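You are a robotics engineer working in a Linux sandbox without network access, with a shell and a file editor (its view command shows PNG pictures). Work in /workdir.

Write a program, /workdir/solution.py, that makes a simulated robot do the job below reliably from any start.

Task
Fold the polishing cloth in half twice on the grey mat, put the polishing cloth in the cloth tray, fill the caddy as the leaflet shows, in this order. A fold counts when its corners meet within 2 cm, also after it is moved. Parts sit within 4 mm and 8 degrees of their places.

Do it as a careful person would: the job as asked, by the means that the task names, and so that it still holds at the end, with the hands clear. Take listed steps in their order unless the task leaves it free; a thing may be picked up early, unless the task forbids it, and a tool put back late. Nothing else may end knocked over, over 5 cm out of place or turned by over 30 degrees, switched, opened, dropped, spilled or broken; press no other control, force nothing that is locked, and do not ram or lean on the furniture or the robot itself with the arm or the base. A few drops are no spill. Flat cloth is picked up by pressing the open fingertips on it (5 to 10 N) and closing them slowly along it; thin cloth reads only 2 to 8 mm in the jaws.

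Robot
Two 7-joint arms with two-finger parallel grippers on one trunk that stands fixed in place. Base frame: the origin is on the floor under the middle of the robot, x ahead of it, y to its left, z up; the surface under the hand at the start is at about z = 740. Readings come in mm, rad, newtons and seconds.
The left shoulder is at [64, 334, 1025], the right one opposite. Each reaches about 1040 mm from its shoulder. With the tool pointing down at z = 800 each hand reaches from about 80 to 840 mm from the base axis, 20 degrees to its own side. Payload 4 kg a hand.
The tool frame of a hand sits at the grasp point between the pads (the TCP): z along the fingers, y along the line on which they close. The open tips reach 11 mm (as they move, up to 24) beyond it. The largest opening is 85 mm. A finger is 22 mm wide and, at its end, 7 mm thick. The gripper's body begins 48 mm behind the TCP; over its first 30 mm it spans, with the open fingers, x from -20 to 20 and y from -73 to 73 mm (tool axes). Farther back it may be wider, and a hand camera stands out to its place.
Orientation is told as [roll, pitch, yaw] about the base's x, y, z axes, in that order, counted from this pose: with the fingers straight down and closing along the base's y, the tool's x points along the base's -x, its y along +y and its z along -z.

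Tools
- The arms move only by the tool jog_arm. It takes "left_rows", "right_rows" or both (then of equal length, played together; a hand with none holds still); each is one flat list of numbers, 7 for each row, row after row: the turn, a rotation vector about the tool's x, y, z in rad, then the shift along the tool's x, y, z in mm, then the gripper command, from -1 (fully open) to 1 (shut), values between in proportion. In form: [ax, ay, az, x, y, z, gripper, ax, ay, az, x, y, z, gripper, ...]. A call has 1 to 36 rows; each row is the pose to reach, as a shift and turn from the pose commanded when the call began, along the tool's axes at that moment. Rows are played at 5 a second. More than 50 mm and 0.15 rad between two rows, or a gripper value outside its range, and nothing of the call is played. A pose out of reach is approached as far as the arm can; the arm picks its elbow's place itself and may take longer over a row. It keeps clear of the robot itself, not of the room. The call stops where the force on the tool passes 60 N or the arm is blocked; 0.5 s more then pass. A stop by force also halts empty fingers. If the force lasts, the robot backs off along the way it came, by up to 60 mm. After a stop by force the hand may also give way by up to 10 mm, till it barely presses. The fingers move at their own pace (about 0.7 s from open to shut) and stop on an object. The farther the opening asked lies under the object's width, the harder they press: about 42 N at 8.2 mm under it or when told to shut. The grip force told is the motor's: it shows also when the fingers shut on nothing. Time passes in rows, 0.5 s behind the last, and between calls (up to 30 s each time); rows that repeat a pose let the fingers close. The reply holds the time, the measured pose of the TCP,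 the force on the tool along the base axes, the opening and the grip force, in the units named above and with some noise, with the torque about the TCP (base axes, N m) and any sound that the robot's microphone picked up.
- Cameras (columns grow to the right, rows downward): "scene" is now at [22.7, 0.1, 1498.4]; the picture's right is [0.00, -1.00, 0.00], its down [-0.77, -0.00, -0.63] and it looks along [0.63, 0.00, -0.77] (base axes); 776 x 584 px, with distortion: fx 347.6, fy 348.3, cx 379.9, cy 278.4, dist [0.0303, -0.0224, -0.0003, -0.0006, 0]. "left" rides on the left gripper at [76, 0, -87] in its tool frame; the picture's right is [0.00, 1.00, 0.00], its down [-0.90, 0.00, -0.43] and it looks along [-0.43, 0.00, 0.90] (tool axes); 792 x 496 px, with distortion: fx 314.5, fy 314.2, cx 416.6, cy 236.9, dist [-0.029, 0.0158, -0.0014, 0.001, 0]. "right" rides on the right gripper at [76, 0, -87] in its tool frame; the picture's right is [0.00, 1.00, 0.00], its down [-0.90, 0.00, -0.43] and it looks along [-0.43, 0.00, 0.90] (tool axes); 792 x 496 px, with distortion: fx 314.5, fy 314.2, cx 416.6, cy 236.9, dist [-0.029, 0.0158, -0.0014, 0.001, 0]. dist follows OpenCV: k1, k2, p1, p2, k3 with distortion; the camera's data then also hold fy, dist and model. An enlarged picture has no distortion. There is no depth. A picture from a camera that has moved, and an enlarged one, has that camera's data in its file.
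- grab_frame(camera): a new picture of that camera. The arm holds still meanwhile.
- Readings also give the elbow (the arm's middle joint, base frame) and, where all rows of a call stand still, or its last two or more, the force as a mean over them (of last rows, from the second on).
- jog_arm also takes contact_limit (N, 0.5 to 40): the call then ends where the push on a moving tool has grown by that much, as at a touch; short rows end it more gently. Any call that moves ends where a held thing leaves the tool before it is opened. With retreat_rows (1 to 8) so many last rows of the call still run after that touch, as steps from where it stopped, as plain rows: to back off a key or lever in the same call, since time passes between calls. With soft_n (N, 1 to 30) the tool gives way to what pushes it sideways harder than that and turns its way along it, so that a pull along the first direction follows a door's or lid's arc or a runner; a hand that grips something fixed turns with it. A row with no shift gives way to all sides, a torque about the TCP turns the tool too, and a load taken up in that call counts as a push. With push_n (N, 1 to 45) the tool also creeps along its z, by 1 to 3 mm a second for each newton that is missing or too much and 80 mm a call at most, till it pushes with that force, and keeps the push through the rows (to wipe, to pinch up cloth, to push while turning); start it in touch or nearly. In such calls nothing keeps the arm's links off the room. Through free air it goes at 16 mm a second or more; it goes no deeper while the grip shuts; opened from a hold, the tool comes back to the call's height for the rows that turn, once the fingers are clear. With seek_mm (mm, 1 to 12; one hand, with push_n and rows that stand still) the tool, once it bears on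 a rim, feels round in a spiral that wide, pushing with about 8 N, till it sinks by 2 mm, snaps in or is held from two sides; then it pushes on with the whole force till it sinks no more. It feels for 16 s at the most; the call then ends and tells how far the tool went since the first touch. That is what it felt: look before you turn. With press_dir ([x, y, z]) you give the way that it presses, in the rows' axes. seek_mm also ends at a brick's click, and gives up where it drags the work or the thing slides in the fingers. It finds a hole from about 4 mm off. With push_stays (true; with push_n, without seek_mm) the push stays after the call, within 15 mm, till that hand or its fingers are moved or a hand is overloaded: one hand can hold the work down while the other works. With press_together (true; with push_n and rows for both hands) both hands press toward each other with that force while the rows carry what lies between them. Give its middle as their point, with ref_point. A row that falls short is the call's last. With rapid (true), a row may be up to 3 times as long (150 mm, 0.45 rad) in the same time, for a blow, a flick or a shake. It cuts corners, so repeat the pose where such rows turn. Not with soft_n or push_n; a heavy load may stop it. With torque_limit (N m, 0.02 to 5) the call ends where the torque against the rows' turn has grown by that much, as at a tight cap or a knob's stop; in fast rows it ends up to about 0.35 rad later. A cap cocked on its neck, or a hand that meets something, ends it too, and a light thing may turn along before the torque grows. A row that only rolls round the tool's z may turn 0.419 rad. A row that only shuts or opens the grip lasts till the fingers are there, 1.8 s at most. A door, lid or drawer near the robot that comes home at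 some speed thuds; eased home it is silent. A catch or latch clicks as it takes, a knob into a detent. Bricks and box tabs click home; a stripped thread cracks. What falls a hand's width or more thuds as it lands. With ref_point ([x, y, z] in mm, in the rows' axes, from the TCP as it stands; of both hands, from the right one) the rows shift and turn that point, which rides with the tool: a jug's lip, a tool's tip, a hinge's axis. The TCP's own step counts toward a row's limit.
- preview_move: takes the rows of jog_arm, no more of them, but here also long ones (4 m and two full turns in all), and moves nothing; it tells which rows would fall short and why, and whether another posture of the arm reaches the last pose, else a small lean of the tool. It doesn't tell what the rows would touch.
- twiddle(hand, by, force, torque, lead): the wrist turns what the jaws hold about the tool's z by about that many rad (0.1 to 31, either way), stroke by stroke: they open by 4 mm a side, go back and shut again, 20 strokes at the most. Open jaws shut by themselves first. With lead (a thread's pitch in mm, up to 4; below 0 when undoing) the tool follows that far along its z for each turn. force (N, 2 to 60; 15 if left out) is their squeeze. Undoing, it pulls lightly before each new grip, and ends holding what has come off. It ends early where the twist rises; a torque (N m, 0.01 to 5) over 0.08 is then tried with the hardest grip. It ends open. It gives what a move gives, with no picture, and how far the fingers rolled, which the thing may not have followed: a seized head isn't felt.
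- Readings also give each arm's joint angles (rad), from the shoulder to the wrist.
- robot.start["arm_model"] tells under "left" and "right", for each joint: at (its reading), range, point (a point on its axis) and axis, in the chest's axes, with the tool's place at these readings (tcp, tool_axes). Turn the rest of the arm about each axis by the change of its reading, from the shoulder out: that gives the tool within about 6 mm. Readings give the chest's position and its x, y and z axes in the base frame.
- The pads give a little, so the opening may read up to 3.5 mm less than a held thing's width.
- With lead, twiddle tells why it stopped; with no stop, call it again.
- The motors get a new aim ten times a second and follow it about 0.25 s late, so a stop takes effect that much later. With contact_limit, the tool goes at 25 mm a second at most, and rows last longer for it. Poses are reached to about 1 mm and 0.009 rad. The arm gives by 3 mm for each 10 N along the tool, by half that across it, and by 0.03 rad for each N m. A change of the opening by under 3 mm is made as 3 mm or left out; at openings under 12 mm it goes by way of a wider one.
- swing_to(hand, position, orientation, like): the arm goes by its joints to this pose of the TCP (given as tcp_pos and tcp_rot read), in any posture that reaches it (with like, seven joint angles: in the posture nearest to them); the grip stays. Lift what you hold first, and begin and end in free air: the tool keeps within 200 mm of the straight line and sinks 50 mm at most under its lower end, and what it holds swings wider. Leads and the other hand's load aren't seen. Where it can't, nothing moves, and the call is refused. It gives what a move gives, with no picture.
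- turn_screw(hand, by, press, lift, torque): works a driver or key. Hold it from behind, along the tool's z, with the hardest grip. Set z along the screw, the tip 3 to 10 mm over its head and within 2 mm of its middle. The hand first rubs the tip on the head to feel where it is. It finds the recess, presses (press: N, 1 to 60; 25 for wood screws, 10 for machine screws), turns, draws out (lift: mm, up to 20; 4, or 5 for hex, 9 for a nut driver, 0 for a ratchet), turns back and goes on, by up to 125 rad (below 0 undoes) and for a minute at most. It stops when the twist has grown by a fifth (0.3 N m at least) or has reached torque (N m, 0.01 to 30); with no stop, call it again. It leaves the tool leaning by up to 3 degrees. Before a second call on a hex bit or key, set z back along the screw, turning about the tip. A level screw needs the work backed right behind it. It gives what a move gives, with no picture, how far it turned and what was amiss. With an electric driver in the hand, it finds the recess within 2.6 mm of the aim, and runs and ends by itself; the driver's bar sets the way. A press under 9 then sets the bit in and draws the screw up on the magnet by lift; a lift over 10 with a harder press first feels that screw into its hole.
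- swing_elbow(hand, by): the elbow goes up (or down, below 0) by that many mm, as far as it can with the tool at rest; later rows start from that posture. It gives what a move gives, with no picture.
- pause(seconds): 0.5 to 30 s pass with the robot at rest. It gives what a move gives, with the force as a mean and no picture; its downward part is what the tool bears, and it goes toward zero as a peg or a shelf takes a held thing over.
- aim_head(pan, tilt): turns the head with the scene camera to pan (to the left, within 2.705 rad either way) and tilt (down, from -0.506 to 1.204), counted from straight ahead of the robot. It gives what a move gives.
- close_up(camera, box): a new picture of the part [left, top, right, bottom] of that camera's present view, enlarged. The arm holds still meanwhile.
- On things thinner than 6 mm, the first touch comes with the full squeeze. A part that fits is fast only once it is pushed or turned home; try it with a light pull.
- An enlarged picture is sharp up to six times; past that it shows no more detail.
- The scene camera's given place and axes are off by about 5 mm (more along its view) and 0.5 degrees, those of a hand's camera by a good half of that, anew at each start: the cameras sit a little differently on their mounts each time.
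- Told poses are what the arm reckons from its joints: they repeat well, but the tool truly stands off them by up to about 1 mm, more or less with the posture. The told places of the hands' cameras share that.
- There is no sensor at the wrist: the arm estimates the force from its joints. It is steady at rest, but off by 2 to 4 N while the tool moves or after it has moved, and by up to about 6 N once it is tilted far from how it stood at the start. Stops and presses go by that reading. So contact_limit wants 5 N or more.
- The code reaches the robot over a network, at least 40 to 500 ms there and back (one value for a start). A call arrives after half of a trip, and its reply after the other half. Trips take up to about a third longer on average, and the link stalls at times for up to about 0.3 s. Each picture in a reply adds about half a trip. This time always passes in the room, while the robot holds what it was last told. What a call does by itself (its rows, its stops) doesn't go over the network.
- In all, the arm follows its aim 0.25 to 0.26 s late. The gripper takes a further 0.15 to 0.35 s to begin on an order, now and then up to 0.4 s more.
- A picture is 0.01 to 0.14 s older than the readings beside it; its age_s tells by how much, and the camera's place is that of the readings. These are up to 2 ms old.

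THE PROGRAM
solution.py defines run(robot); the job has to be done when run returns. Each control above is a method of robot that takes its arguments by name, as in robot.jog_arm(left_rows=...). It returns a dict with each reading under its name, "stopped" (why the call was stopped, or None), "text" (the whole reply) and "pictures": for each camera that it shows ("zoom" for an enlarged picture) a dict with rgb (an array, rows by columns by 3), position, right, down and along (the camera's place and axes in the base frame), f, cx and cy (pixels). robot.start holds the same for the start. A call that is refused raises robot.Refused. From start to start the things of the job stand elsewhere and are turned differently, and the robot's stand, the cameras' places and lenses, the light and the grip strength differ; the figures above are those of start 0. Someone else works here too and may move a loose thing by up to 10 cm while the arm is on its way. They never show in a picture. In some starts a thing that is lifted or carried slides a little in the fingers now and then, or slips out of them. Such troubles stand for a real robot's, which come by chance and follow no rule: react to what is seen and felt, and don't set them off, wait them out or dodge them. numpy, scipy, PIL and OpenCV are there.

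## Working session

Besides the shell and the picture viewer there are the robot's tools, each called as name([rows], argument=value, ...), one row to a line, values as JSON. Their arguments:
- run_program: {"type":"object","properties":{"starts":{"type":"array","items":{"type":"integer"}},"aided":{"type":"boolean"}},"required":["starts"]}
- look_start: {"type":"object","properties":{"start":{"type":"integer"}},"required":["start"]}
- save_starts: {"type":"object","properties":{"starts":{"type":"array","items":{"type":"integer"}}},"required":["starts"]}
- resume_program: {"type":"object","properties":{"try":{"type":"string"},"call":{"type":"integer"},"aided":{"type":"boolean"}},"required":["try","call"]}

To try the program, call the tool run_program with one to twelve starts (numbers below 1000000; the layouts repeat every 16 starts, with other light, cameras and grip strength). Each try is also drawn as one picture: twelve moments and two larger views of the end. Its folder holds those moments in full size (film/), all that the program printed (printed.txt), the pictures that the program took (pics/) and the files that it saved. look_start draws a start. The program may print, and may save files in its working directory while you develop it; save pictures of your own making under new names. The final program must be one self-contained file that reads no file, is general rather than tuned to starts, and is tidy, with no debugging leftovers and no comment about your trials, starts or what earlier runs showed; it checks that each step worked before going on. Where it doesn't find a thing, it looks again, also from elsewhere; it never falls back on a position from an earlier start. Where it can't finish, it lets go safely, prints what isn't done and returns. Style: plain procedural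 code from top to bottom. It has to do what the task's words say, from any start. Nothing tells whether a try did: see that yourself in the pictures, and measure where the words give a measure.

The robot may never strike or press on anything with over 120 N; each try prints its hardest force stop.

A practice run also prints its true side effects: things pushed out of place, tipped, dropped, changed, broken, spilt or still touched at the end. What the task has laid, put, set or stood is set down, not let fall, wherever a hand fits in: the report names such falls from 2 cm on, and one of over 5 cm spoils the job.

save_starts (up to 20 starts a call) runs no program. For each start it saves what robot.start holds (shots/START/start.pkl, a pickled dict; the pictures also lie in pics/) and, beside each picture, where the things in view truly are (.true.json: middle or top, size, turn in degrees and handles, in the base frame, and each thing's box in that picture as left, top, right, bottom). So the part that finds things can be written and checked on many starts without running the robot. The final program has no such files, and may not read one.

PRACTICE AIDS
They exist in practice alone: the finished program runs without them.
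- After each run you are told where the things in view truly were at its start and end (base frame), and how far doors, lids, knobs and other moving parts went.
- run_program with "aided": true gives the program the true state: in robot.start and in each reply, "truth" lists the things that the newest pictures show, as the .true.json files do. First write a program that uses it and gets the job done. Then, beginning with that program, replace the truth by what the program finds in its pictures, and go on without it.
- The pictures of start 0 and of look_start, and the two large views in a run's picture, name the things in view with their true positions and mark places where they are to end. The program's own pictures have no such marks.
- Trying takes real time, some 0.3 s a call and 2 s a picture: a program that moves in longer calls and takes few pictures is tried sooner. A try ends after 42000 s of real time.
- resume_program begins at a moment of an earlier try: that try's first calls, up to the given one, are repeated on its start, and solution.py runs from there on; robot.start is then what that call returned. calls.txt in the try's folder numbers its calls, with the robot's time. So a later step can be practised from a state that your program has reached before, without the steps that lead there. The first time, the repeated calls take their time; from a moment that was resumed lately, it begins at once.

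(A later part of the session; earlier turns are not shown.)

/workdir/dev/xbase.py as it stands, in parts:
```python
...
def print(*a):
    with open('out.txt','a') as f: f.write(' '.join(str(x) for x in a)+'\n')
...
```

View /workdir/view/a.png

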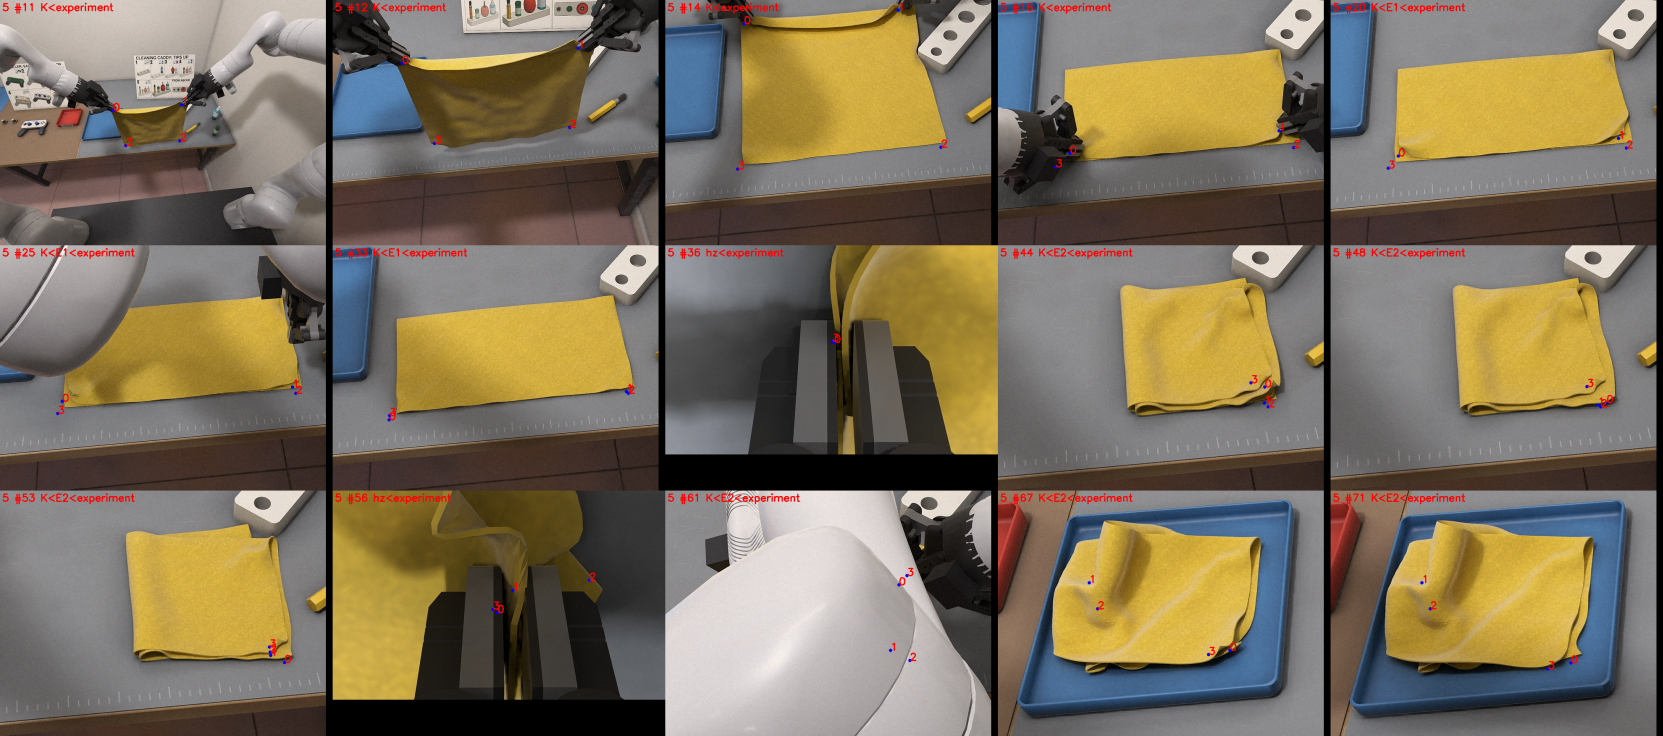

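```bash
cd /workdir; ls; ls src dev; cat src/a_core.py
```

```text
__pycache__
dev
pics
runs
shots
solution.py
src
start0
view
dev:
build.sh
cam.py
crop.py
e1.py
e2.py
e3.py
e4.py
e5.py
e6.py
e7.py
e8.py
kin.py
logs.py
maps.py
montage.py
rows.py
showlog.py
truth.py
v1.py
x.sh
xbase.py
xh.py

src:
a_core.py
z_dev.py
"""Fold the polishing cloth twice, lay it in the tray, then fill the cleaning caddy.

Lengths are in mm, angles in rad, places in the robot's base frame.
"""
import cv2
import numpy as np
from scipy.optimize import least_squares
from scipy.spatial.transform import Rotation

HANDS = ("left", "right")
SIDE = {"left": 1, "right": -1}
OTHER = {"left": "right", "right": "left"}
X, Y, Z = np.eye(3)
TOOL_DOWN = np.diag([-1.0, 1.0, -1.0])
TABLE = 740.0
OPEN = 85.0

SHOULDER = {"left": np.array([60.0, 332.0, 1025.0]), "right": np.array([60.0, -332.0, 1025.0])}
UPPER_ARM, FOREARM, WRIST_TO_TCP = 421.0, 314.5, 309.5
JOINT_SIGN = {"left": np.array([-1, 1, 1, 1, 1, 1, 1]), "right": np.array([1, 1, -1, 1, -1, 1, -1])}
JOINT_LIMIT = np.array([3.054, 2.199, 3.054, 2.53, 3.054, 2.042, 3.054])

state = {}


class Failed(Exception):
    """A step did not work out."""


# ---------------------------------------------------------------- geometry

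def vec(*values):
    return np.array(values, float)


def norm(v):
    return float(np.linalg.norm(v))


def unit(v):
    return np.asarray(v, float) / (norm(v) + 1e-12)


def level(p, z=0.0):
    return vec(p[0], p[1], z)


def heading(angle):
    return vec(np.cos(angle), np.sin(angle), 0)


def bearing(v):
    return float(np.arctan2(v[1], v[0]))


def wrap(angle):
    return (angle + np.pi) % (2 * np.pi) - np.pi


def spin(axis, angle):
    return Rotation.from_rotvec(unit(axis) * angle).as_matrix()


def upright(camera_side):
    """The tool straight down, with its camera on the given side."""
    x = unit(level(camera_side))
    return np.column_stack([x, np.cross(-Z, x), -Z])


def pointed(R, toward, angle):
    """The tool tipped so that its fingers point more toward a level direction."""
    return spin(np.cross(-Z, level(toward)), angle) @ R


def tip_length(gap):
    """How far the fingertips reach beyond the TCP at this opening."""
    return 24 - 57.15 + np.sqrt(57.15 ** 2 - (gap / 2 - 6.2) ** 2)


def tips_at(p, R, gap=0.0):
    """The waypoint that has the middle of the fingertips at p."""
    return p - tip_length(gap) * R[:, 2], R, gap


# ---------------------------------------------------------------- arms

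def pose(hand):
    now = state["now"]
    R = Rotation.from_euler("xyz", now[hand + "_tcp_rot"]).as_matrix() @ TOOL_DOWN
    return np.array(now[hand + "_tcp_pos"], float), R


def tips(hand):
    p, R = pose(hand)
    return p + tip_length(state["gap"][hand]) * R[:, 2]


def width(hand):
    return state["now"][hand + "_gripper_width"]


def joints(hand):
    return np.array(state["now"][hand + "_joint angles"])


def move(ways, step=40.0, hold=0, **options):
    """Play each hand's waypoints (place, rotation, opening; None keeps it) in straight lines.

    Returns whether the hands got there.
    """
    ways = {hand: way if isinstance(way, list) else [way] for hand, way in ways.items()}
    last = {hand: (*state["aim"][hand], state["gap"][hand]) for hand in ways}
    rows = {hand: [] for hand in ways}
    for goals in zip(*ways.values()):
        count, legs = 1, {}
        for hand, goal in zip(ways, goals):
            goal = (*goal, None, None)
            p, R, gap = (old if new is None else new for old, new in zip(last[hand], goal))
            turn = Rotation.from_matrix(last[hand][1].T @ R).as_rotvec()
            count = max(count, int(np.ceil(max(norm(p - last[hand][0]) / step, norm(turn) / 0.145))))
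            legs[hand] = (*last[hand][:2], p - last[hand][0], turn, gap)
            last[hand] = (p, R, gap)
        for hand, (p, R, shift, turn, gap) in legs.items():
            rows[hand] += [(p + shift * k, R @ Rotation.from_rotvec(turn * k).as_matrix(), gap)
                           for k in np.arange(1, count + 1) / count]
    rows = {hand: played + played[-1:] * hold for hand, played in rows.items()}
    for first in range(0, len(next(iter(rows.values()))), 36):
        lists = {}
        for hand in ways:
            p0, R0 = state["aim"][hand]
            lists[hand + "_rows"] = [
                float(number) for p, R, gap in rows[hand][first:first + 36]
                for number in (*Rotation.from_matrix(R0.T @ R).as_rotvec(), *R0.T @ (p - p0), 1 - 2 * gap / OPEN)]
        state["now"] = now = state["robot"].jog_arm(**lists, **options)
        arrived = not now["stopped"] and "out of reach" not in now["text"]
        for hand in ways:
            p, R, state["gap"][hand] = rows[hand][first:first + 36][-1]
            state["aim"][hand] = (p, R) if arrived and "push_n" not in options else pose(hand)
        if not arrived:
            return False
    return True


def euler_zyz(M):
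    """Both sets of joint angles of a ball joint for each rotation in M."""
    angles = np.stack([np.arctan2(M[:, 1, 2], M[:, 0, 2]), np.arccos(np.clip(M[:, 2, 2], -1, 1)),
                       np.arctan2(M[:, 2, 1], -M[:, 2, 0])], axis=-1)
    return angles, wrap(angles * [1, -1, 1] + [np.pi, 0, np.pi])


def postures(hand, p, R, count=120):
    """Joint angles and elbow places of all postures that reach a pose, joint limits aside."""
    wrist, shoulder = p - WRIST_TO_TCP * R[:, 2], SHOULDER[hand]
    span = norm(wrist - shoulder)
    if not 235 < span < UPPER_ARM + FOREARM - 4:
        return np.zeros((0, 7)), np.zeros((0, 3))
    line = (wrist - shoulder) / span
    along = (UPPER_ARM ** 2 - FOREARM ** 2 + span ** 2) / (2 * span)
    aside = unit(np.cross(line, vec(-0.001, 0, 1)))
    swivel = np.linspace(-np.pi, np.pi, count, endpoint=False)[:, None]
    circle = np.cos(swivel) * np.cross(aside, line) + np.sin(swivel) * aside
    elbows = shoulder + along * line + np.sqrt(UPPER_ARM ** 2 - along ** 2) * circle
    upper, fore = (elbows - shoulder) / UPPER_ARM, (wrist - elbows) / FOREARM
    hinge = np.cross(upper, fore)
    hinge /= np.linalg.norm(hinge, axis=1, keepdims=True)
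    upper_axes = np.stack([np.cross(hinge, upper), hinge, upper], axis=-1)
    fore_axes = np.stack([np.cross(hinge, fore), hinge, fore], axis=1)
    bend = np.arccos(np.sum(upper * fore, axis=1, keepdims=True))
    angles = [np.hstack([first, bend, last]) for first in euler_zyz(upper_axes)
              for last in euler_zyz(fore_axes @ R @ np.diag([-1.0, -1.0, 1.0]))]
    return np.vstack(angles) * JOINT_SIGN[hand], np.tile(elbows, (4, 1))


def joint_room(angles):
    return np.min(JOINT_LIMIT - np.abs(angles), axis=-1)
```

```bash
cd /workdir; cat src/z_dev.py; cat dev/build.sh; cat dev/xh.py; cat dev/e8.py; cat dev/logs.py
```

```text
# ---- dev only
import os, re, sys, pickle, time, traceback
say = print
LOG = []
def note(*a):
    def f(x):
        if isinstance(x, np.ndarray): return str(np.round(x, 2 if x.size and abs(x).max() < 7 else 0).tolist()).replace('.0,', ',').replace('.0]', ']').replace(' ', '')
        if isinstance(x, (float, np.floating)): return f'{x:.2f}'
        return str(x)
    with open('out.txt', 'a') as o: o.write(' '.join(f(x) for x in a) + '\n')
def variant():
    m = re.search(r'start(\d+)', os.getcwd()); return int(m.group(1)) // 16 if m else None
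TRUTH = {}
def true_corners(): return np.array(TRUTH['polishing cloth']['own_corners'])
class Spy:
    def __init__(s, robot):
        s.r = robot; s.start = robot.start; s.Refused = robot.Refused; s.n = 0; s.t0 = time.time(); s.clock = 0
        for t in robot.start.get('truth', []): TRUTH[t['name']] = t
    def __getattr__(s, name):
        def call(**kw):
            who = '<'.join(f.name for f in traceback.extract_stack()[::-1][1:5] if f.name not in ('move', 'look', 'run', '<module>', '<listcomp>'))
            try: r = getattr(s.r, name)(**kw)
            except s.Refused as e: note('REFUSED', name, who, e); raise
            s.n += 1; s.clock = r.get('clock', s.clock)
            for t in r.get('truth') or []: TRUTH[t['name']] = t
            e = dict(n=s.n, name=name, who=who, kw=kw, r={k: v for k, v in r.items() if k != 'pictures'}, aim=dict(state.get('aim', {})))
            for k, p in (r.get('pictures') or {}).items():
                e['pic'] = dict(p, rgb=cv2.imencode('.jpg', np.ascontiguousarray(p['rgb']), [1, 97, cv2.IMWRITE_JPEG_SAMPLING_FACTOR, cv2.IMWRITE_JPEG_SAMPLING_FACTOR_444])[1]); e['fix'] = dict(state.get('fix', {}))
            with open('log.pkl', 'ab') as o: pickle.dump(e, o)
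            t = f'#{s.n} [{s.clock:.0f} {time.time()-s.t0:.0f}] {name[:5]} {who}'
            if 'left_tcp_pos' in r:
                for h in HANDS:
                    if h + '_rows' in kw or kw.get('hand') == h:
                        t += f" |{h[0]} {r[h+'_tcp_pos']} F{np.round(r[h+'_wrist_force']).astype(int).tolist()} w{r[h+'_gripper_width']} e{np.round(r[h+'_elbow']).astype(int).tolist()} j{joint_room(np.array(r[h+'_joint angles'])):.2f}"
                ex = [l for l in r['text'].split('\n') if l and not l.startswith(('clock', 'left_', 'right_', 'chest', 'head', 'left joints', 'right joints', 'truth'))]
                t += ' ' + ' '.join(ex)[:260]
            else: t += ' ' + kw.get('camera', '')
            note(t.replace(', ', ','))
            return r
        return call
main_run = globals().get('run')
def run(robot):
    try: (globals().get('experiment') or main_run)(Spy(robot))
    except Exception:
        note(traceback.format_exc()); say(traceback.format_exc()[-600:])
#!/bin/bash
# dev/build.sh [experiment files]  -> solution.py with the spy;   dev/build.sh final -> clean solution.py
cd /workdir
if [ "$1" = final ]; then cat src/[a-y]_*.py | grep -v '#dbg$' > solution.py; else cat src/[a-y]_*.py "$@" src/z_dev.py > solution.py; fi
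python3 -m py_compile solution.py && date

def begin(robot):
    state.update(robot=robot, now=robot.start if 'left_tcp_pos' in robot.start else robot.pause(seconds=.5))
    state['aim']={h:pose(h) for h in HANDS}; state['gap']={h:(OPEN if width(h)>80 else width(h) if state['now'][h+'_finger_force']<10 else 0.) for h in HANDS}; state['floor']={}
from_cam=lambda p,Xw:(lambda d:vec(p['cx']+p['f']*(d@p['right'])/(d@p['along']),p['cy']+p['f']*(d@p['down'])/(d@p['along'])))(Xw-np.array(p['position']))
def K(tag,c,half=190):
    p=state['sp']=state.get('sp') or state['robot'].grab_frame(camera='scene')['pictures']['scene']; u=from_cam(p,np.array(c,float)); s=half*p['f']/norm(c-np.array(p['position']))
    state['robot'].close_up(camera='scene',box=[int(u[0]-s*1.33),int(u[1]-s),int(u[0]+s*1.33),int(u[1]+s)])
    k=true_corners(); note('K',tag,k,TRUTH['polishing cloth']['top_z']); return k
def hz(h): state['robot'].close_up(camera=h,box=[337,235,497,335])
def rolled(h,R):
    R0=state['aim'][h][1]; q7=joints(h)[6]*JOINT_SIGN[h][6]
    x=R0.T@R[:,0]; a=np.arctan2(x[1],x[0]); a=wrap(q7+a)-q7
    return R0@spin(Z,a/2)

def rows_for(h,c,u,cam,g,tilt,press,sweep,n):
    side=np.cross(Z,u); R=pointed(upright(side*np.sign(side@cam)),u,np.radians(tilt))
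    P=lambda w,dz=0: tips_at(level(c,740-press+dz+(w/2+7)*np.sin(np.radians(tilt)))-u*(sweep*w/2+(1-sweep)*g/2),R,w)
    return [P(g,40),P(g,8),P(g)],[P(w) for w in np.linspace(g,0,n+1)[1:]]
def do_grip(rows,seq=False):
    move({h:[((state['aim'][h][0]+r[0][0][0])/2+Z*10,rolled(h,r[0][0][1]),r[0][0][2])]+r[0] for h,r in rows.items()},hold=1)
    note('F',*[state['now'][h+'_wrist_force'][2] for h in rows])
    if seq:
        for h,r in rows.items(): move({h:r[1]},hold=2)
    else: move({h:r[1] for h,r in rows.items()},hold=2)
def let_go(outs,mode,layers=1):
    A={h:tips(h) for h in outs}; Rs={h:state['aim'][h][1] for h in outs}
    if mode==0:
        move({h:(None,None,20) for h in outs},hold=1)
        move({h:[(state['aim'][h][0]+o*12+Z*14,),(state['aim'][h][0]+o*25+Z*70,None,50)] for h,o in outs.items()},step=20)
    else:
        z=740+layers*2+(3,0.5)[mode-1]
        move({h:tips_at(A[h]+o*6,Rs[h],16) for h,o in outs.items()},hold=1)
        move({h:[tips_at(level(A[h]+o*16,z),Rs[h],16),tips_at(level(A[h]+o*46,z),Rs[h],16),tips_at(level(A[h]+o*50,800),Rs[h],16)] for h,o in outs.items()},step=12)
def park(): move({'left':(vec(470,290,920),),'right':(vec(470,-290,920),)})
def Kq():
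    state['robot'].close_up(camera='scene',box=[250,200,480,373]); return true_corners()
def axes(k,i,j):
    e=unit(level(k[i]-k[j])); f=np.cross(e,Z); return e,f,{'left':unit(f-e),'right':unit(f+e)}
def R_of(h,yaw,inward,fwd):
    s=SIDE[h]; return pointed(pointed(upright(heading(s*(np.pi/2-yaw))),-s*Y,inward),X,fwd)
def both(pts,w,yc=0,**kw): return move({h:[tips_at(vec(x,yc+SIDE[h]*(w+dw),z),R_of(h,*r)) for x,z,dw,r in pts] for h in HANDS},**kw)
def rel(outs):
    move({h:(state['aim'][h][0]+Z*3,None,24) for h in outs},hold=1)
    move({h:[(state['aim'][h][0]+o*4+Z*25,None,36),(state['aim'][h][0]+o*10+Z*70,)] for h,o in outs.items()},step=20)
def pat(h,p,L,slide=None,press=1.5,cam=None):
    R=upright(SIDE[h]*Y if cam is None else cam); P=lambda q,z:tips_at(level(q,z),R,0.); z=740+1.0*L-press
    move({h:[((state['aim'][h][0]+P(p,800)[0])/2,rolled(h,R),0.),P(p,790),P(p,760),P(p,z)]},hold=2); F=state['now'][h+'_wrist_force'][2]
    q=p
    if slide is not None: q=p+slide; move({h:P(q,z)},step=5,hold=1)
    move({h:[P(q,760),P(q,830)]}); return F
sp=lambda k:round(max(norm(p-q) for p in k for q in k))
def experiment(robot):
    begin(robot); k=Kq(); il,ir,ml,mr=0,1,3,2; F=403
    e,f,d=axes(k,il,ir)
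    note('pat',pat('left',k[3]+unit(-f-e)*6,1),pat('right',k[2]+unit(-f+e)*10,1,unit(f-e)*6)); k=Kq(); note('K',k)
    a=32
    do_grip({h:rows_for(h,level(k[i])+a*d[h],d[h],X,a+12,0,2,1,6) for h,i in zip(HANDS,(il,ir))})
    o=a*.707; w=157.5-o+3; H=(0,.6,.15); M=(0.2,.3,.1)
    if not both([(F+130,830,-5,M),(F+150,1000,-5,H),(F+100,1075,0,H),(F+25,1075,0,H)],w,hold=6): return
    K('hang',vec(F,0,920),230); note('tension',state['now']['left_wrist_force'],state['now']['right_wrist_force'])
    both([(F+25,1038,0,H),(F+130,945,0,H),(F+270,820,0,M),(F+325,775,0,M)],w,step=30)
    k=K('laid',vec(F+120,0,740),200)
    e,f,d=axes(k,ml,mr); mid=level(k[ml]+k[mr])/2; ways={}
    for h in HANDS:
        s=SIDE[h]; Rend=pointed(upright(np.cross(Z,d[h])*s),d[h],.6); R0=state['aim'][h][1]; rv=Rotation.from_matrix(Rend@R0.T).as_rotvec()
        ways[h]=[tips_at(mid+f*x+s*e*w+Z*(740+z),Rotation.from_rotvec(rv*t).as_matrix()@R0) for x,z,t in ((240,75,0),(190,105,.1),(140,110,.3),(80,80,.6),(o+10,35,.9),(o-4,10,1))]
    move(ways,step=30,hold=1); k=K('held',vec(F+110,0,740),170); rel({h:-d[h] for h in HANDS}); park()
    def E1(t): 
        k=K(t,vec(F+110,0,740),170); note('E1',t,k[il]-k[ml],k[ir]-k[mr]); return k
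    k=E1('fold1')
    note('pat',pat('left',k[il]+d['left']*8,2),pat('right',k[ir]+d['right']*8,2)); k=E1('patted')
    note('slide',pat('left',k[il]+d['left']*20,2,level(k[ml]-k[il]),1),pat('right',k[ir]+d['right']*20,2,level(k[mr]-k[ir]),1)); park(); k=E1('slid')
    a2=30; e,f,d=axes(k,ml,mr); dd=d['left']; tip=level(k[il]+k[ml])/2; goal=level(k[ir]+k[mr])/2; o2=a2*.707
    do_grip({'right':rows_for('right',tip+a2*dd,dd,X,a2+16,3,2.5,1,6)}); hz('right')
    Rn=state['aim']['right'][1]; move({'right':tips_at(tips('right')+Z*4,pointed(Rn,X,.35))})
    do_grip({'left':rows_for('left',tip+f*138-e*28,-e,X,42,2,2,1,5)})
    note('W',width('left'),width('right')); Rf=state['aim']['left'][1]
    ways={h:[] for h in HANDS}; span=norm(goal-tip)+3
    for t,z in ((.1,35),(.3,90),(.5,115),(.7,88),(.88,35),(1,13)):
        ways['right'].append(tips_at(tip+f*(o2-3*t)-e*(o2+(span-2*o2)*t)+Z*(740+z),pointed(pointed(spin(Z,-np.pi/2*t)@Rn,X,.35),e,.35*t*t)))
        ways['left'].append(tips_at(tip+f*(136-3*np.sin(np.pi*t))-e*(28+(span-56)*t)+Z*(740+z),pointed(Rf,-e,-.1*t)))
    move(ways,step=30,hold=1); rel({'left':-e,'right':-d['right']}); park()
    def E2(t,c=vec(F+110,-70,740)):
        k=K(t,c,130); note('E2',t,sp(k),k[[mr,ir,il,ml]]-level(k.mean(0),740)); return k
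    k=E2('fold2'); note('pat',pat('right',k[ml]+d['right']*8,4)); park(); k=E2('patted')
    note('slide',pat('right',k[ml]+d['right']*20,4,level((k[mr]+k[ir])/2-k[ml]),0)); park(); k=E2('slid')
    if sp(k)>60: return
    dd=d['right']; tip=level(k.mean(0))
    do_grip({'right':rows_for('right',tip+a2*dd,dd,-Y,a2+20,5,2.5,1,6)}); hz('right')
    Rn=state['aim']['right'][1]; move({'right':tips_at(tips('right')+Z*4,pointed(Rn,Y,.2))})
    do_grip({'left':rows_for('left',tip+e*135+f*28,f,Y,46,4,2.5,1,6)})
    note('W',width('left'),width('right'))
    T=vec(618,300,744); w=(135-o2)/2-1; mid=(tips('left')+tips('right'))/2; Rs={'left':pointed(upright(Y),X,.3),'right':pointed(upright(heading(-np.pi/4)),X+Y,.65)}
    def carry(pts,**kw): move({h:[tips_at(p+SIDE[h]*w*Y,Rs[h]) for p in pts] for h in HANDS},**kw)
    carry([mid+vec(40,0,50),mid+vec(90,0,185)],step=30,hold=1)
    E2('lift3')
    carry([T+vec(75,8,185)],hold=4); carry([T+vec(75,8,138),T+vec(-58,8,14)],step=25,hold=1)
    rel({'left':-X,'right':-unit(X+Y)}); move({'left':(vec(470,480,920),),'right':(vec(470,-100,920),upright(-Y))})
    k=E2('tray',T); note('pat',pat('left',k[ml]+unit(X+Y)*8,8)); move({'left':(vec(470,480,920),)}); E2('patted',T)
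import glob,pickle,numpy as np,cv2,sys
sys.path.insert(0,'/workdir/dev')
from cam import project; from montage import montage
def load(run,st):
    d=glob.glob(f'/workdir/runs/{int(run):03d}_start{st}')+glob.glob(f'/workdir/runs/{int(run):03d}_start{st}_*'); L=[]
    with open(d[0]+'/log.pkl','rb') as f:
        while True:
            try: L.append(pickle.load(f))
            except EOFError: break
    return L
def starts(run): return sorted(int(d.split('start')[1].split('_')[0]) for d in glob.glob(f'/workdir/runs/{int(run):03d}_start*'))
def pic(e): return dict(e['pic'],rgb=cv2.imdecode(e['pic']['rgb'],1))
def tr(e): return {t['name']:t for t in e['r'].get('truth') or []}
def draw(e,mark=True):
    p=pic(e); im=p['rgb'][...,::-1].copy(); T=tr(e)
    if mark and 'polishing cloth' in T:
        for k,u in enumerate(np.clip(project(p,T['polishing cloth']['own_corners']),-999,9999).astype(int)):
            cv2.circle(im,tuple(u.tolist()),4,(255,0,0),-1); cv2.putText(im,str(k),tuple(u.tolist()),0,.8,(0,0,255),2)
    return im
if __name__=='__main__':
    # logs.py RUN starts|all scale cols SEL   SEL: python list of picture indices, '#n,n' call numbers, or a regex on the caller
    import re
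    run=sys.argv[1]; sts=starts(run) if sys.argv[2]=='all' else sys.argv[2].split(','); sel=sys.argv[5]; ims=[];lab=[]
    for st in sts:
        P=[e for e in load(run,st) if 'pic' in e]
        if sel[0]=='[': E=[P[i] if -len(P)<=i<len(P) else None for i in eval(sel)]
        elif sel[0]=='#': E=[e for e in P if e['n'] in eval(sel[1:]+',')]
        else: E=[e for e in P if re.search(sel,e['who']+' '+e['kw'].get('camera',''))]
        for e in E:
            ims.append(draw(e) if e else np.zeros((9,9,3),np.uint8)); lab.append(f"{st} #{e['n']} {e['who'][:28]}" if e else '')
    montage(ims,int(sys.argv[4]),'/workdir/view/a.png',float(sys.argv[3]),lab); print(len(ims))
```

```bash
cd /workdir; cat dev/truth.py dev/cam.py dev/montage.py dev/crop.py; python3 - <<'E'
import sys; sys.path.insert(0,'dev')
import json,glob
print(glob.glob('shots/0/**',recursive=True))
E
ls shots/0/pics; cat shots/0/pics/*scene.true.json | head -c 2500; ls runs
```

```text
import json, glob, pickle, numpy as np, sys
def truth(i):
    T={}
    for c in ('scene','left','right'):
        for t in json.load(open(f'/workdir/shots/{i}/pics/000_{c}.true.json'))['things']:
            T.setdefault(t['name'],t)
    return T
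if __name__=='__main__':
  for i in range(16):
    T=truth(i); s=pickle.load(open(f'shots/{i}/start.pkl','rb'))
    print('==',i,'L',s['left_tcp_pos'],'R',s['right_tcp_pos'],'chest',s['chest position'], s['head pan, tilt'])
    for n,t in T.items():
        print('   ',n,{k:(np.round(v).astype(int).tolist() if k not in('lies_open',) else v) for k,v in t.items() if k not in('name','box','corners','foot_top_z')})
import numpy as np, cv2
def project(p,X):
    X=np.asarray(X,float); d=X-p['position']
    z=d@p['along']; x=d@p['right']/z; y=d@p['down']/z
    if 'dist' in p:
        k1,k2,p1,p2,k3=p['dist']; r2=x*x+y*y; g=1+k1*r2+k2*r2*r2+k3*r2**3
        x,y=x*g+2*p1*x*y+p2*(r2+2*x*x), y*g+p1*(r2+2*y*y)+2*p2*x*y
    return np.stack([p['f']*x+p['cx'],p.get('fy',p['f'])*y+p['cy']],-1)
def ortho(p,c,half,z,res=1.0):
    n=int(2*half/res); t=half-(np.arange(n)+.5)*res
    X=np.stack(list(np.meshgrid(c[0]+t,c[1]+t,indexing='ij'))+[np.full((n,n),z)],-1)
    uv=project(p,X).astype(np.float32)
    return cv2.remap(p['rgb'],uv[...,0],uv[...,1],cv2.INTER_CUBIC)
import sys, cv2, numpy as np
def montage(files, cols, out, scale=1.0, labels=None):
    ims=[cv2.imread(f) if isinstance(f,str) else f for f in files]
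    h=max(i.shape[0] for i in ims); w=max(i.shape[1] for i in ims)
    rows=(len(ims)+cols-1)//cols
    M=np.zeros((rows*h,cols*w,3),np.uint8)
    for k,i in enumerate(ims):
        i=i.copy()
        if labels: cv2.putText(i,str(labels[k]),(5,25),cv2.FONT_HERSHEY_SIMPLEX,0.8,(0,0,255),2)
        r,c=divmod(k,cols); M[r*h:r*h+i.shape[0],c*w:c*w+i.shape[1]]=i
    if scale!=1: M=cv2.resize(M,None,fx=scale,fy=scale,interpolation=cv2.INTER_AREA)
    cv2.imwrite(out,M)
if __name__=='__main__':
    for g in range(4):
        ids=list(range(4*g,4*g+4))
        montage([f'shots/{i}/pics/000_scene.png' for i in ids],2,f'view/scene_{g}.png',labels=ids)
import sys; sys.path.insert(0,'/workdir/dev')
from logs import *
def crop(e,P,half=45,size=260):
    p=pic(e); u=project(p,P); s=half*p['f']/np.dot(np.array(P)-p['position'],p['along'])
    M=np.array([[size/2/s,0,size/2-u[0]*size/2/s],[0,size/2/s,size/2-u[1]*size/2/s]])
    return cv2.warpAffine(p['rgb'][...,::-1].copy(),M,(size,size),flags=cv2.INTER_CUBIC)
['shots/0/', 'shots/0/start.pkl', 'shots/0/pics', 'shots/0/pics/000_scene.png', 'shots/0/pics/000_left.json', 'shots/0/pics/000_left.png', 'shots/0/pics/000_scene.json', 'shots/0/pics/000_scene.true.json', 'shots/0/pics/000_right.true.json', 'shots/0/pics/000_right.png', 'shots/0/pics/000_left.true.json', 'shots/0/pics/000_right.json']
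000_left.json
000_left.png
000_left.true.json
000_right.json
000_right.png
000_right.true.json
000_scene.json
000_scene.png
000_scene.true.json
{"time_s": 0.0, "things": [{"name": "polishing cloth", "centre": [626.0, -17.0, 757.0], "corners": [[721.0, -24.0, 747.0], [639.0, 93.0, 749.0], [504.0, -28.0, 751.0], [598.0, -92.0, 766.0]], "top_z": 796.0, "own_corners": [[721.0, -24.0, 747.0], [672.0, -97.0, 741.0], [537.0, -4.0, 741.0], [664.0, 80.0, 741.0]], "lies_open": 0.26, "box": [343, 260, 411, 323]}, {"name": "grey mat", "top": [748.0, -35.0, 740.0], "size": [910.0, 690.0], "yaw": -90.0}, {"name": "tray", "top": [618.0, 300.0, 744.0], "size": [224.0, 224.0], "yaw": -90.0}, {"name": "four-hole caddy", "centre": [623.0, -223.0, 754.0], "size": [58.0, 204.0, 28.0], "yaw": 147.0, "tilt": 0, "foot_top_z": [740.0, 768.0], "box": [420, 261, 498, 312]}, {"name": "cleaner bottle", "centre": [902.0, -445.0, 796.0], "size": [34.0, 34.0, 112.0], "yaw": 73.0, "tilt": 0, "foot_top_z": [740.0, 852.0], "box": [508, 193, 526, 225]}, {"name": "dust blower", "centre": [618.0, -462.0, 804.0], "size": [50.0, 50.0, 128.0], "yaw": 132.0, "tilt": 0, "foot_top_z": [740.0, 868.0], "box": [538, 258, 564, 294]}, {"name": "swab tube", "centre": [542.0, -399.0, 782.0], "size": [25.0, 25.0, 84.0], "yaw": 159.0, "tilt": 0, "foot_top_z": [740.0, 824.0], "box": [524, 289, 545, 316]}, {"name": "lens brush", "centre": [465.0, -322.0, 748.0], "size": [16.0, 18.0, 125.0], "yaw": 77.0, "tilt": 90, "foot_top_z": [740.0, 756.0], "box": [480, 329, 533, 344]}]}002_start0
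003_start0
004_start4
004_start5
005_start21
005_start37
005_start5
005_start53
005_start69
005_start85
006_start101
006_start117
006_start133
006_start149
006_start165
006_start181
006_start21
006_start37
006_start5
006_start53
006_start69
006_start85
007_start101
007_start117
007_start133
007_start149
007_start165
007_start181
007_start21
007_start37
007_start5
007_start53
007_start69
007_start85
008_start21
008_start37
008_start5
008_start53
008_start69
008_start85
009_start5
010_start5
011_start5
```

```bash
cd /workdir; cat dev/maps.py; python3 dev/maps.py; ls view
```

```text
import sys; sys.path.insert(0,'dev')
from truth import truth
import numpy as np, cv2
from montage import montage
ims=[]
for i in range(16):
    T=truth(i); s=.4
    im=np.full((340,440,3),255,np.uint8)
    P=lambda p:(int((480-p[1])*s),int((1080-p[0])*s))
    def rect(c,a,b,yaw,col,th=1):
        u=np.array([np.cos(np.radians(yaw)),np.sin(np.radians(yaw))]); v=np.array([-u[1],u[0]])
        cv2.polylines(im,[np.array([P(np.array(c[:2])+sa*a/2*u+sb*b/2*v) for sa,sb in((1,1),(1,-1),(-1,-1),(-1,1))])],True,col,th)
    m=T['grey mat']['top']; rect(m,910,690,90,(128,128,128)); rect(T['tray']['top'],230,230,0,(255,0,0),2)
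    for n,col in (('cleaner bottle',(200,200,0)),('dust blower',(0,0,255)),('swab tube',(0,160,0))):
        if n in T: cv2.circle(im,P(T[n]['centre']),int(T[n]['size'][0]/2*s),col,-1)
    if 'four-hole caddy' in T: t=T['four-hole caddy']; rect(t['centre'],58,204,t['yaw'],(0,0,0),2)
    if 'lens brush' in T: t=T['lens brush']; rect(t['centre'],125,16,t['yaw'],(0,160,220),2)
    if 'polishing cloth' in T: cv2.polylines(im,[np.array([P(p) for p in T['polishing cloth']['corners']])],True,(0,200,255),2)
    for x in range(300,1100,100): cv2.putText(im,str(x),(0,P((x,0))[1]+4),0,.35,(0,0,0))
    for y in range(-500,500,100): cv2.putText(im,str(y),(P((0,y))[0]-12,335),0,.35,(0,0,0))
    ims.append(im)
    print(i,[n for n in T],)
montage(ims,4,'view/a.png',1,list(range(16)))
0 ['polishing cloth', 'grey mat', 'tray', 'four-hole caddy', 'cleaner bottle', 'dust blower', 'swab tube', 'lens brush']
1 ['polishing cloth', 'grey mat', 'tray', 'four-hole caddy', 'cleaner bottle', 'dust blower', 'swab tube', 'lens brush', 'cloth tray']
2 ['polishing cloth', 'grey mat', 'tray', 'four-hole caddy', 'cleaner bottle', 'dust blower', 'swab tube', 'lens brush', 'cloth tray']
3 ['polishing cloth', 'grey mat', 'tray', 'four-hole caddy', 'cleaner bottle', 'dust blower', 'swab tube', 'lens brush', 'cloth tray']
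4 ['polishing cloth', 'grey mat', 'tray', 'four-hole caddy', 'cleaner bottle', 'dust blower', 'swab tube', 'lens brush', 'cloth tray']
5 ['polishing cloth', 'grey mat', 'tray', 'four-hole caddy', 'cleaner bottle', 'dust blower', 'swab tube', 'lens brush', 'cloth tray']
6 ['polishing cloth', 'grey mat', 'tray', 'four-hole caddy', 'cleaner bottle', 'dust blower', 'swab tube', 'lens brush', 'cloth tray']
7 ['polishing cloth', 'grey mat', 'tray', 'four-hole caddy', 'cleaner bottle', 'dust blower', 'swab tube', 'lens brush', 'cloth tray']
8 ['polishing cloth', 'grey mat', 'tray', 'four-hole caddy', 'cleaner bottle', 'dust blower', 'swab tube', 'lens brush', 'caddy leaflet']
9 ['polishing cloth', 'grey mat', 'tray', 'four-hole caddy', 'cleaner bottle', 'dust blower', 'swab tube', 'lens brush', 'cloth tray']
10 ['polishing cloth', 'grey mat', 'tray', 'four-hole caddy', 'cleaner bottle', 'dust blower', 'swab tube', 'lens brush', 'cloth tray']
11 ['polishing cloth', 'grey mat', 'tray', 'four-hole caddy', 'cleaner bottle', 'dust blower', 'swab tube', 'lens brush']
12 ['polishing cloth', 'grey mat', 'tray', 'four-hole caddy', 'cleaner bottle', 'dust blower', 'swab tube', 'lens brush', 'cloth tray']
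13 ['polishing cloth', 'grey mat', 'tray', 'four-hole caddy', 'cleaner bottle', 'dust blower', 'swab tube', 'lens brush', 'cloth tray']
14 ['polishing cloth', 'grey mat', 'tray', 'four-hole caddy', 'cleaner bottle', 'dust blower', 'swab tube', 'lens brush', 'cloth tray']
15 ['polishing cloth', 'grey mat', 'tray', 'four-hole caddy', 'cleaner bottle', 'dust blower', 'swab tube', 'lens brush', 'cloth tray']
a.png
b.png
scene_0.png
scene_1.png
scene_2.png
scene_3.png
```

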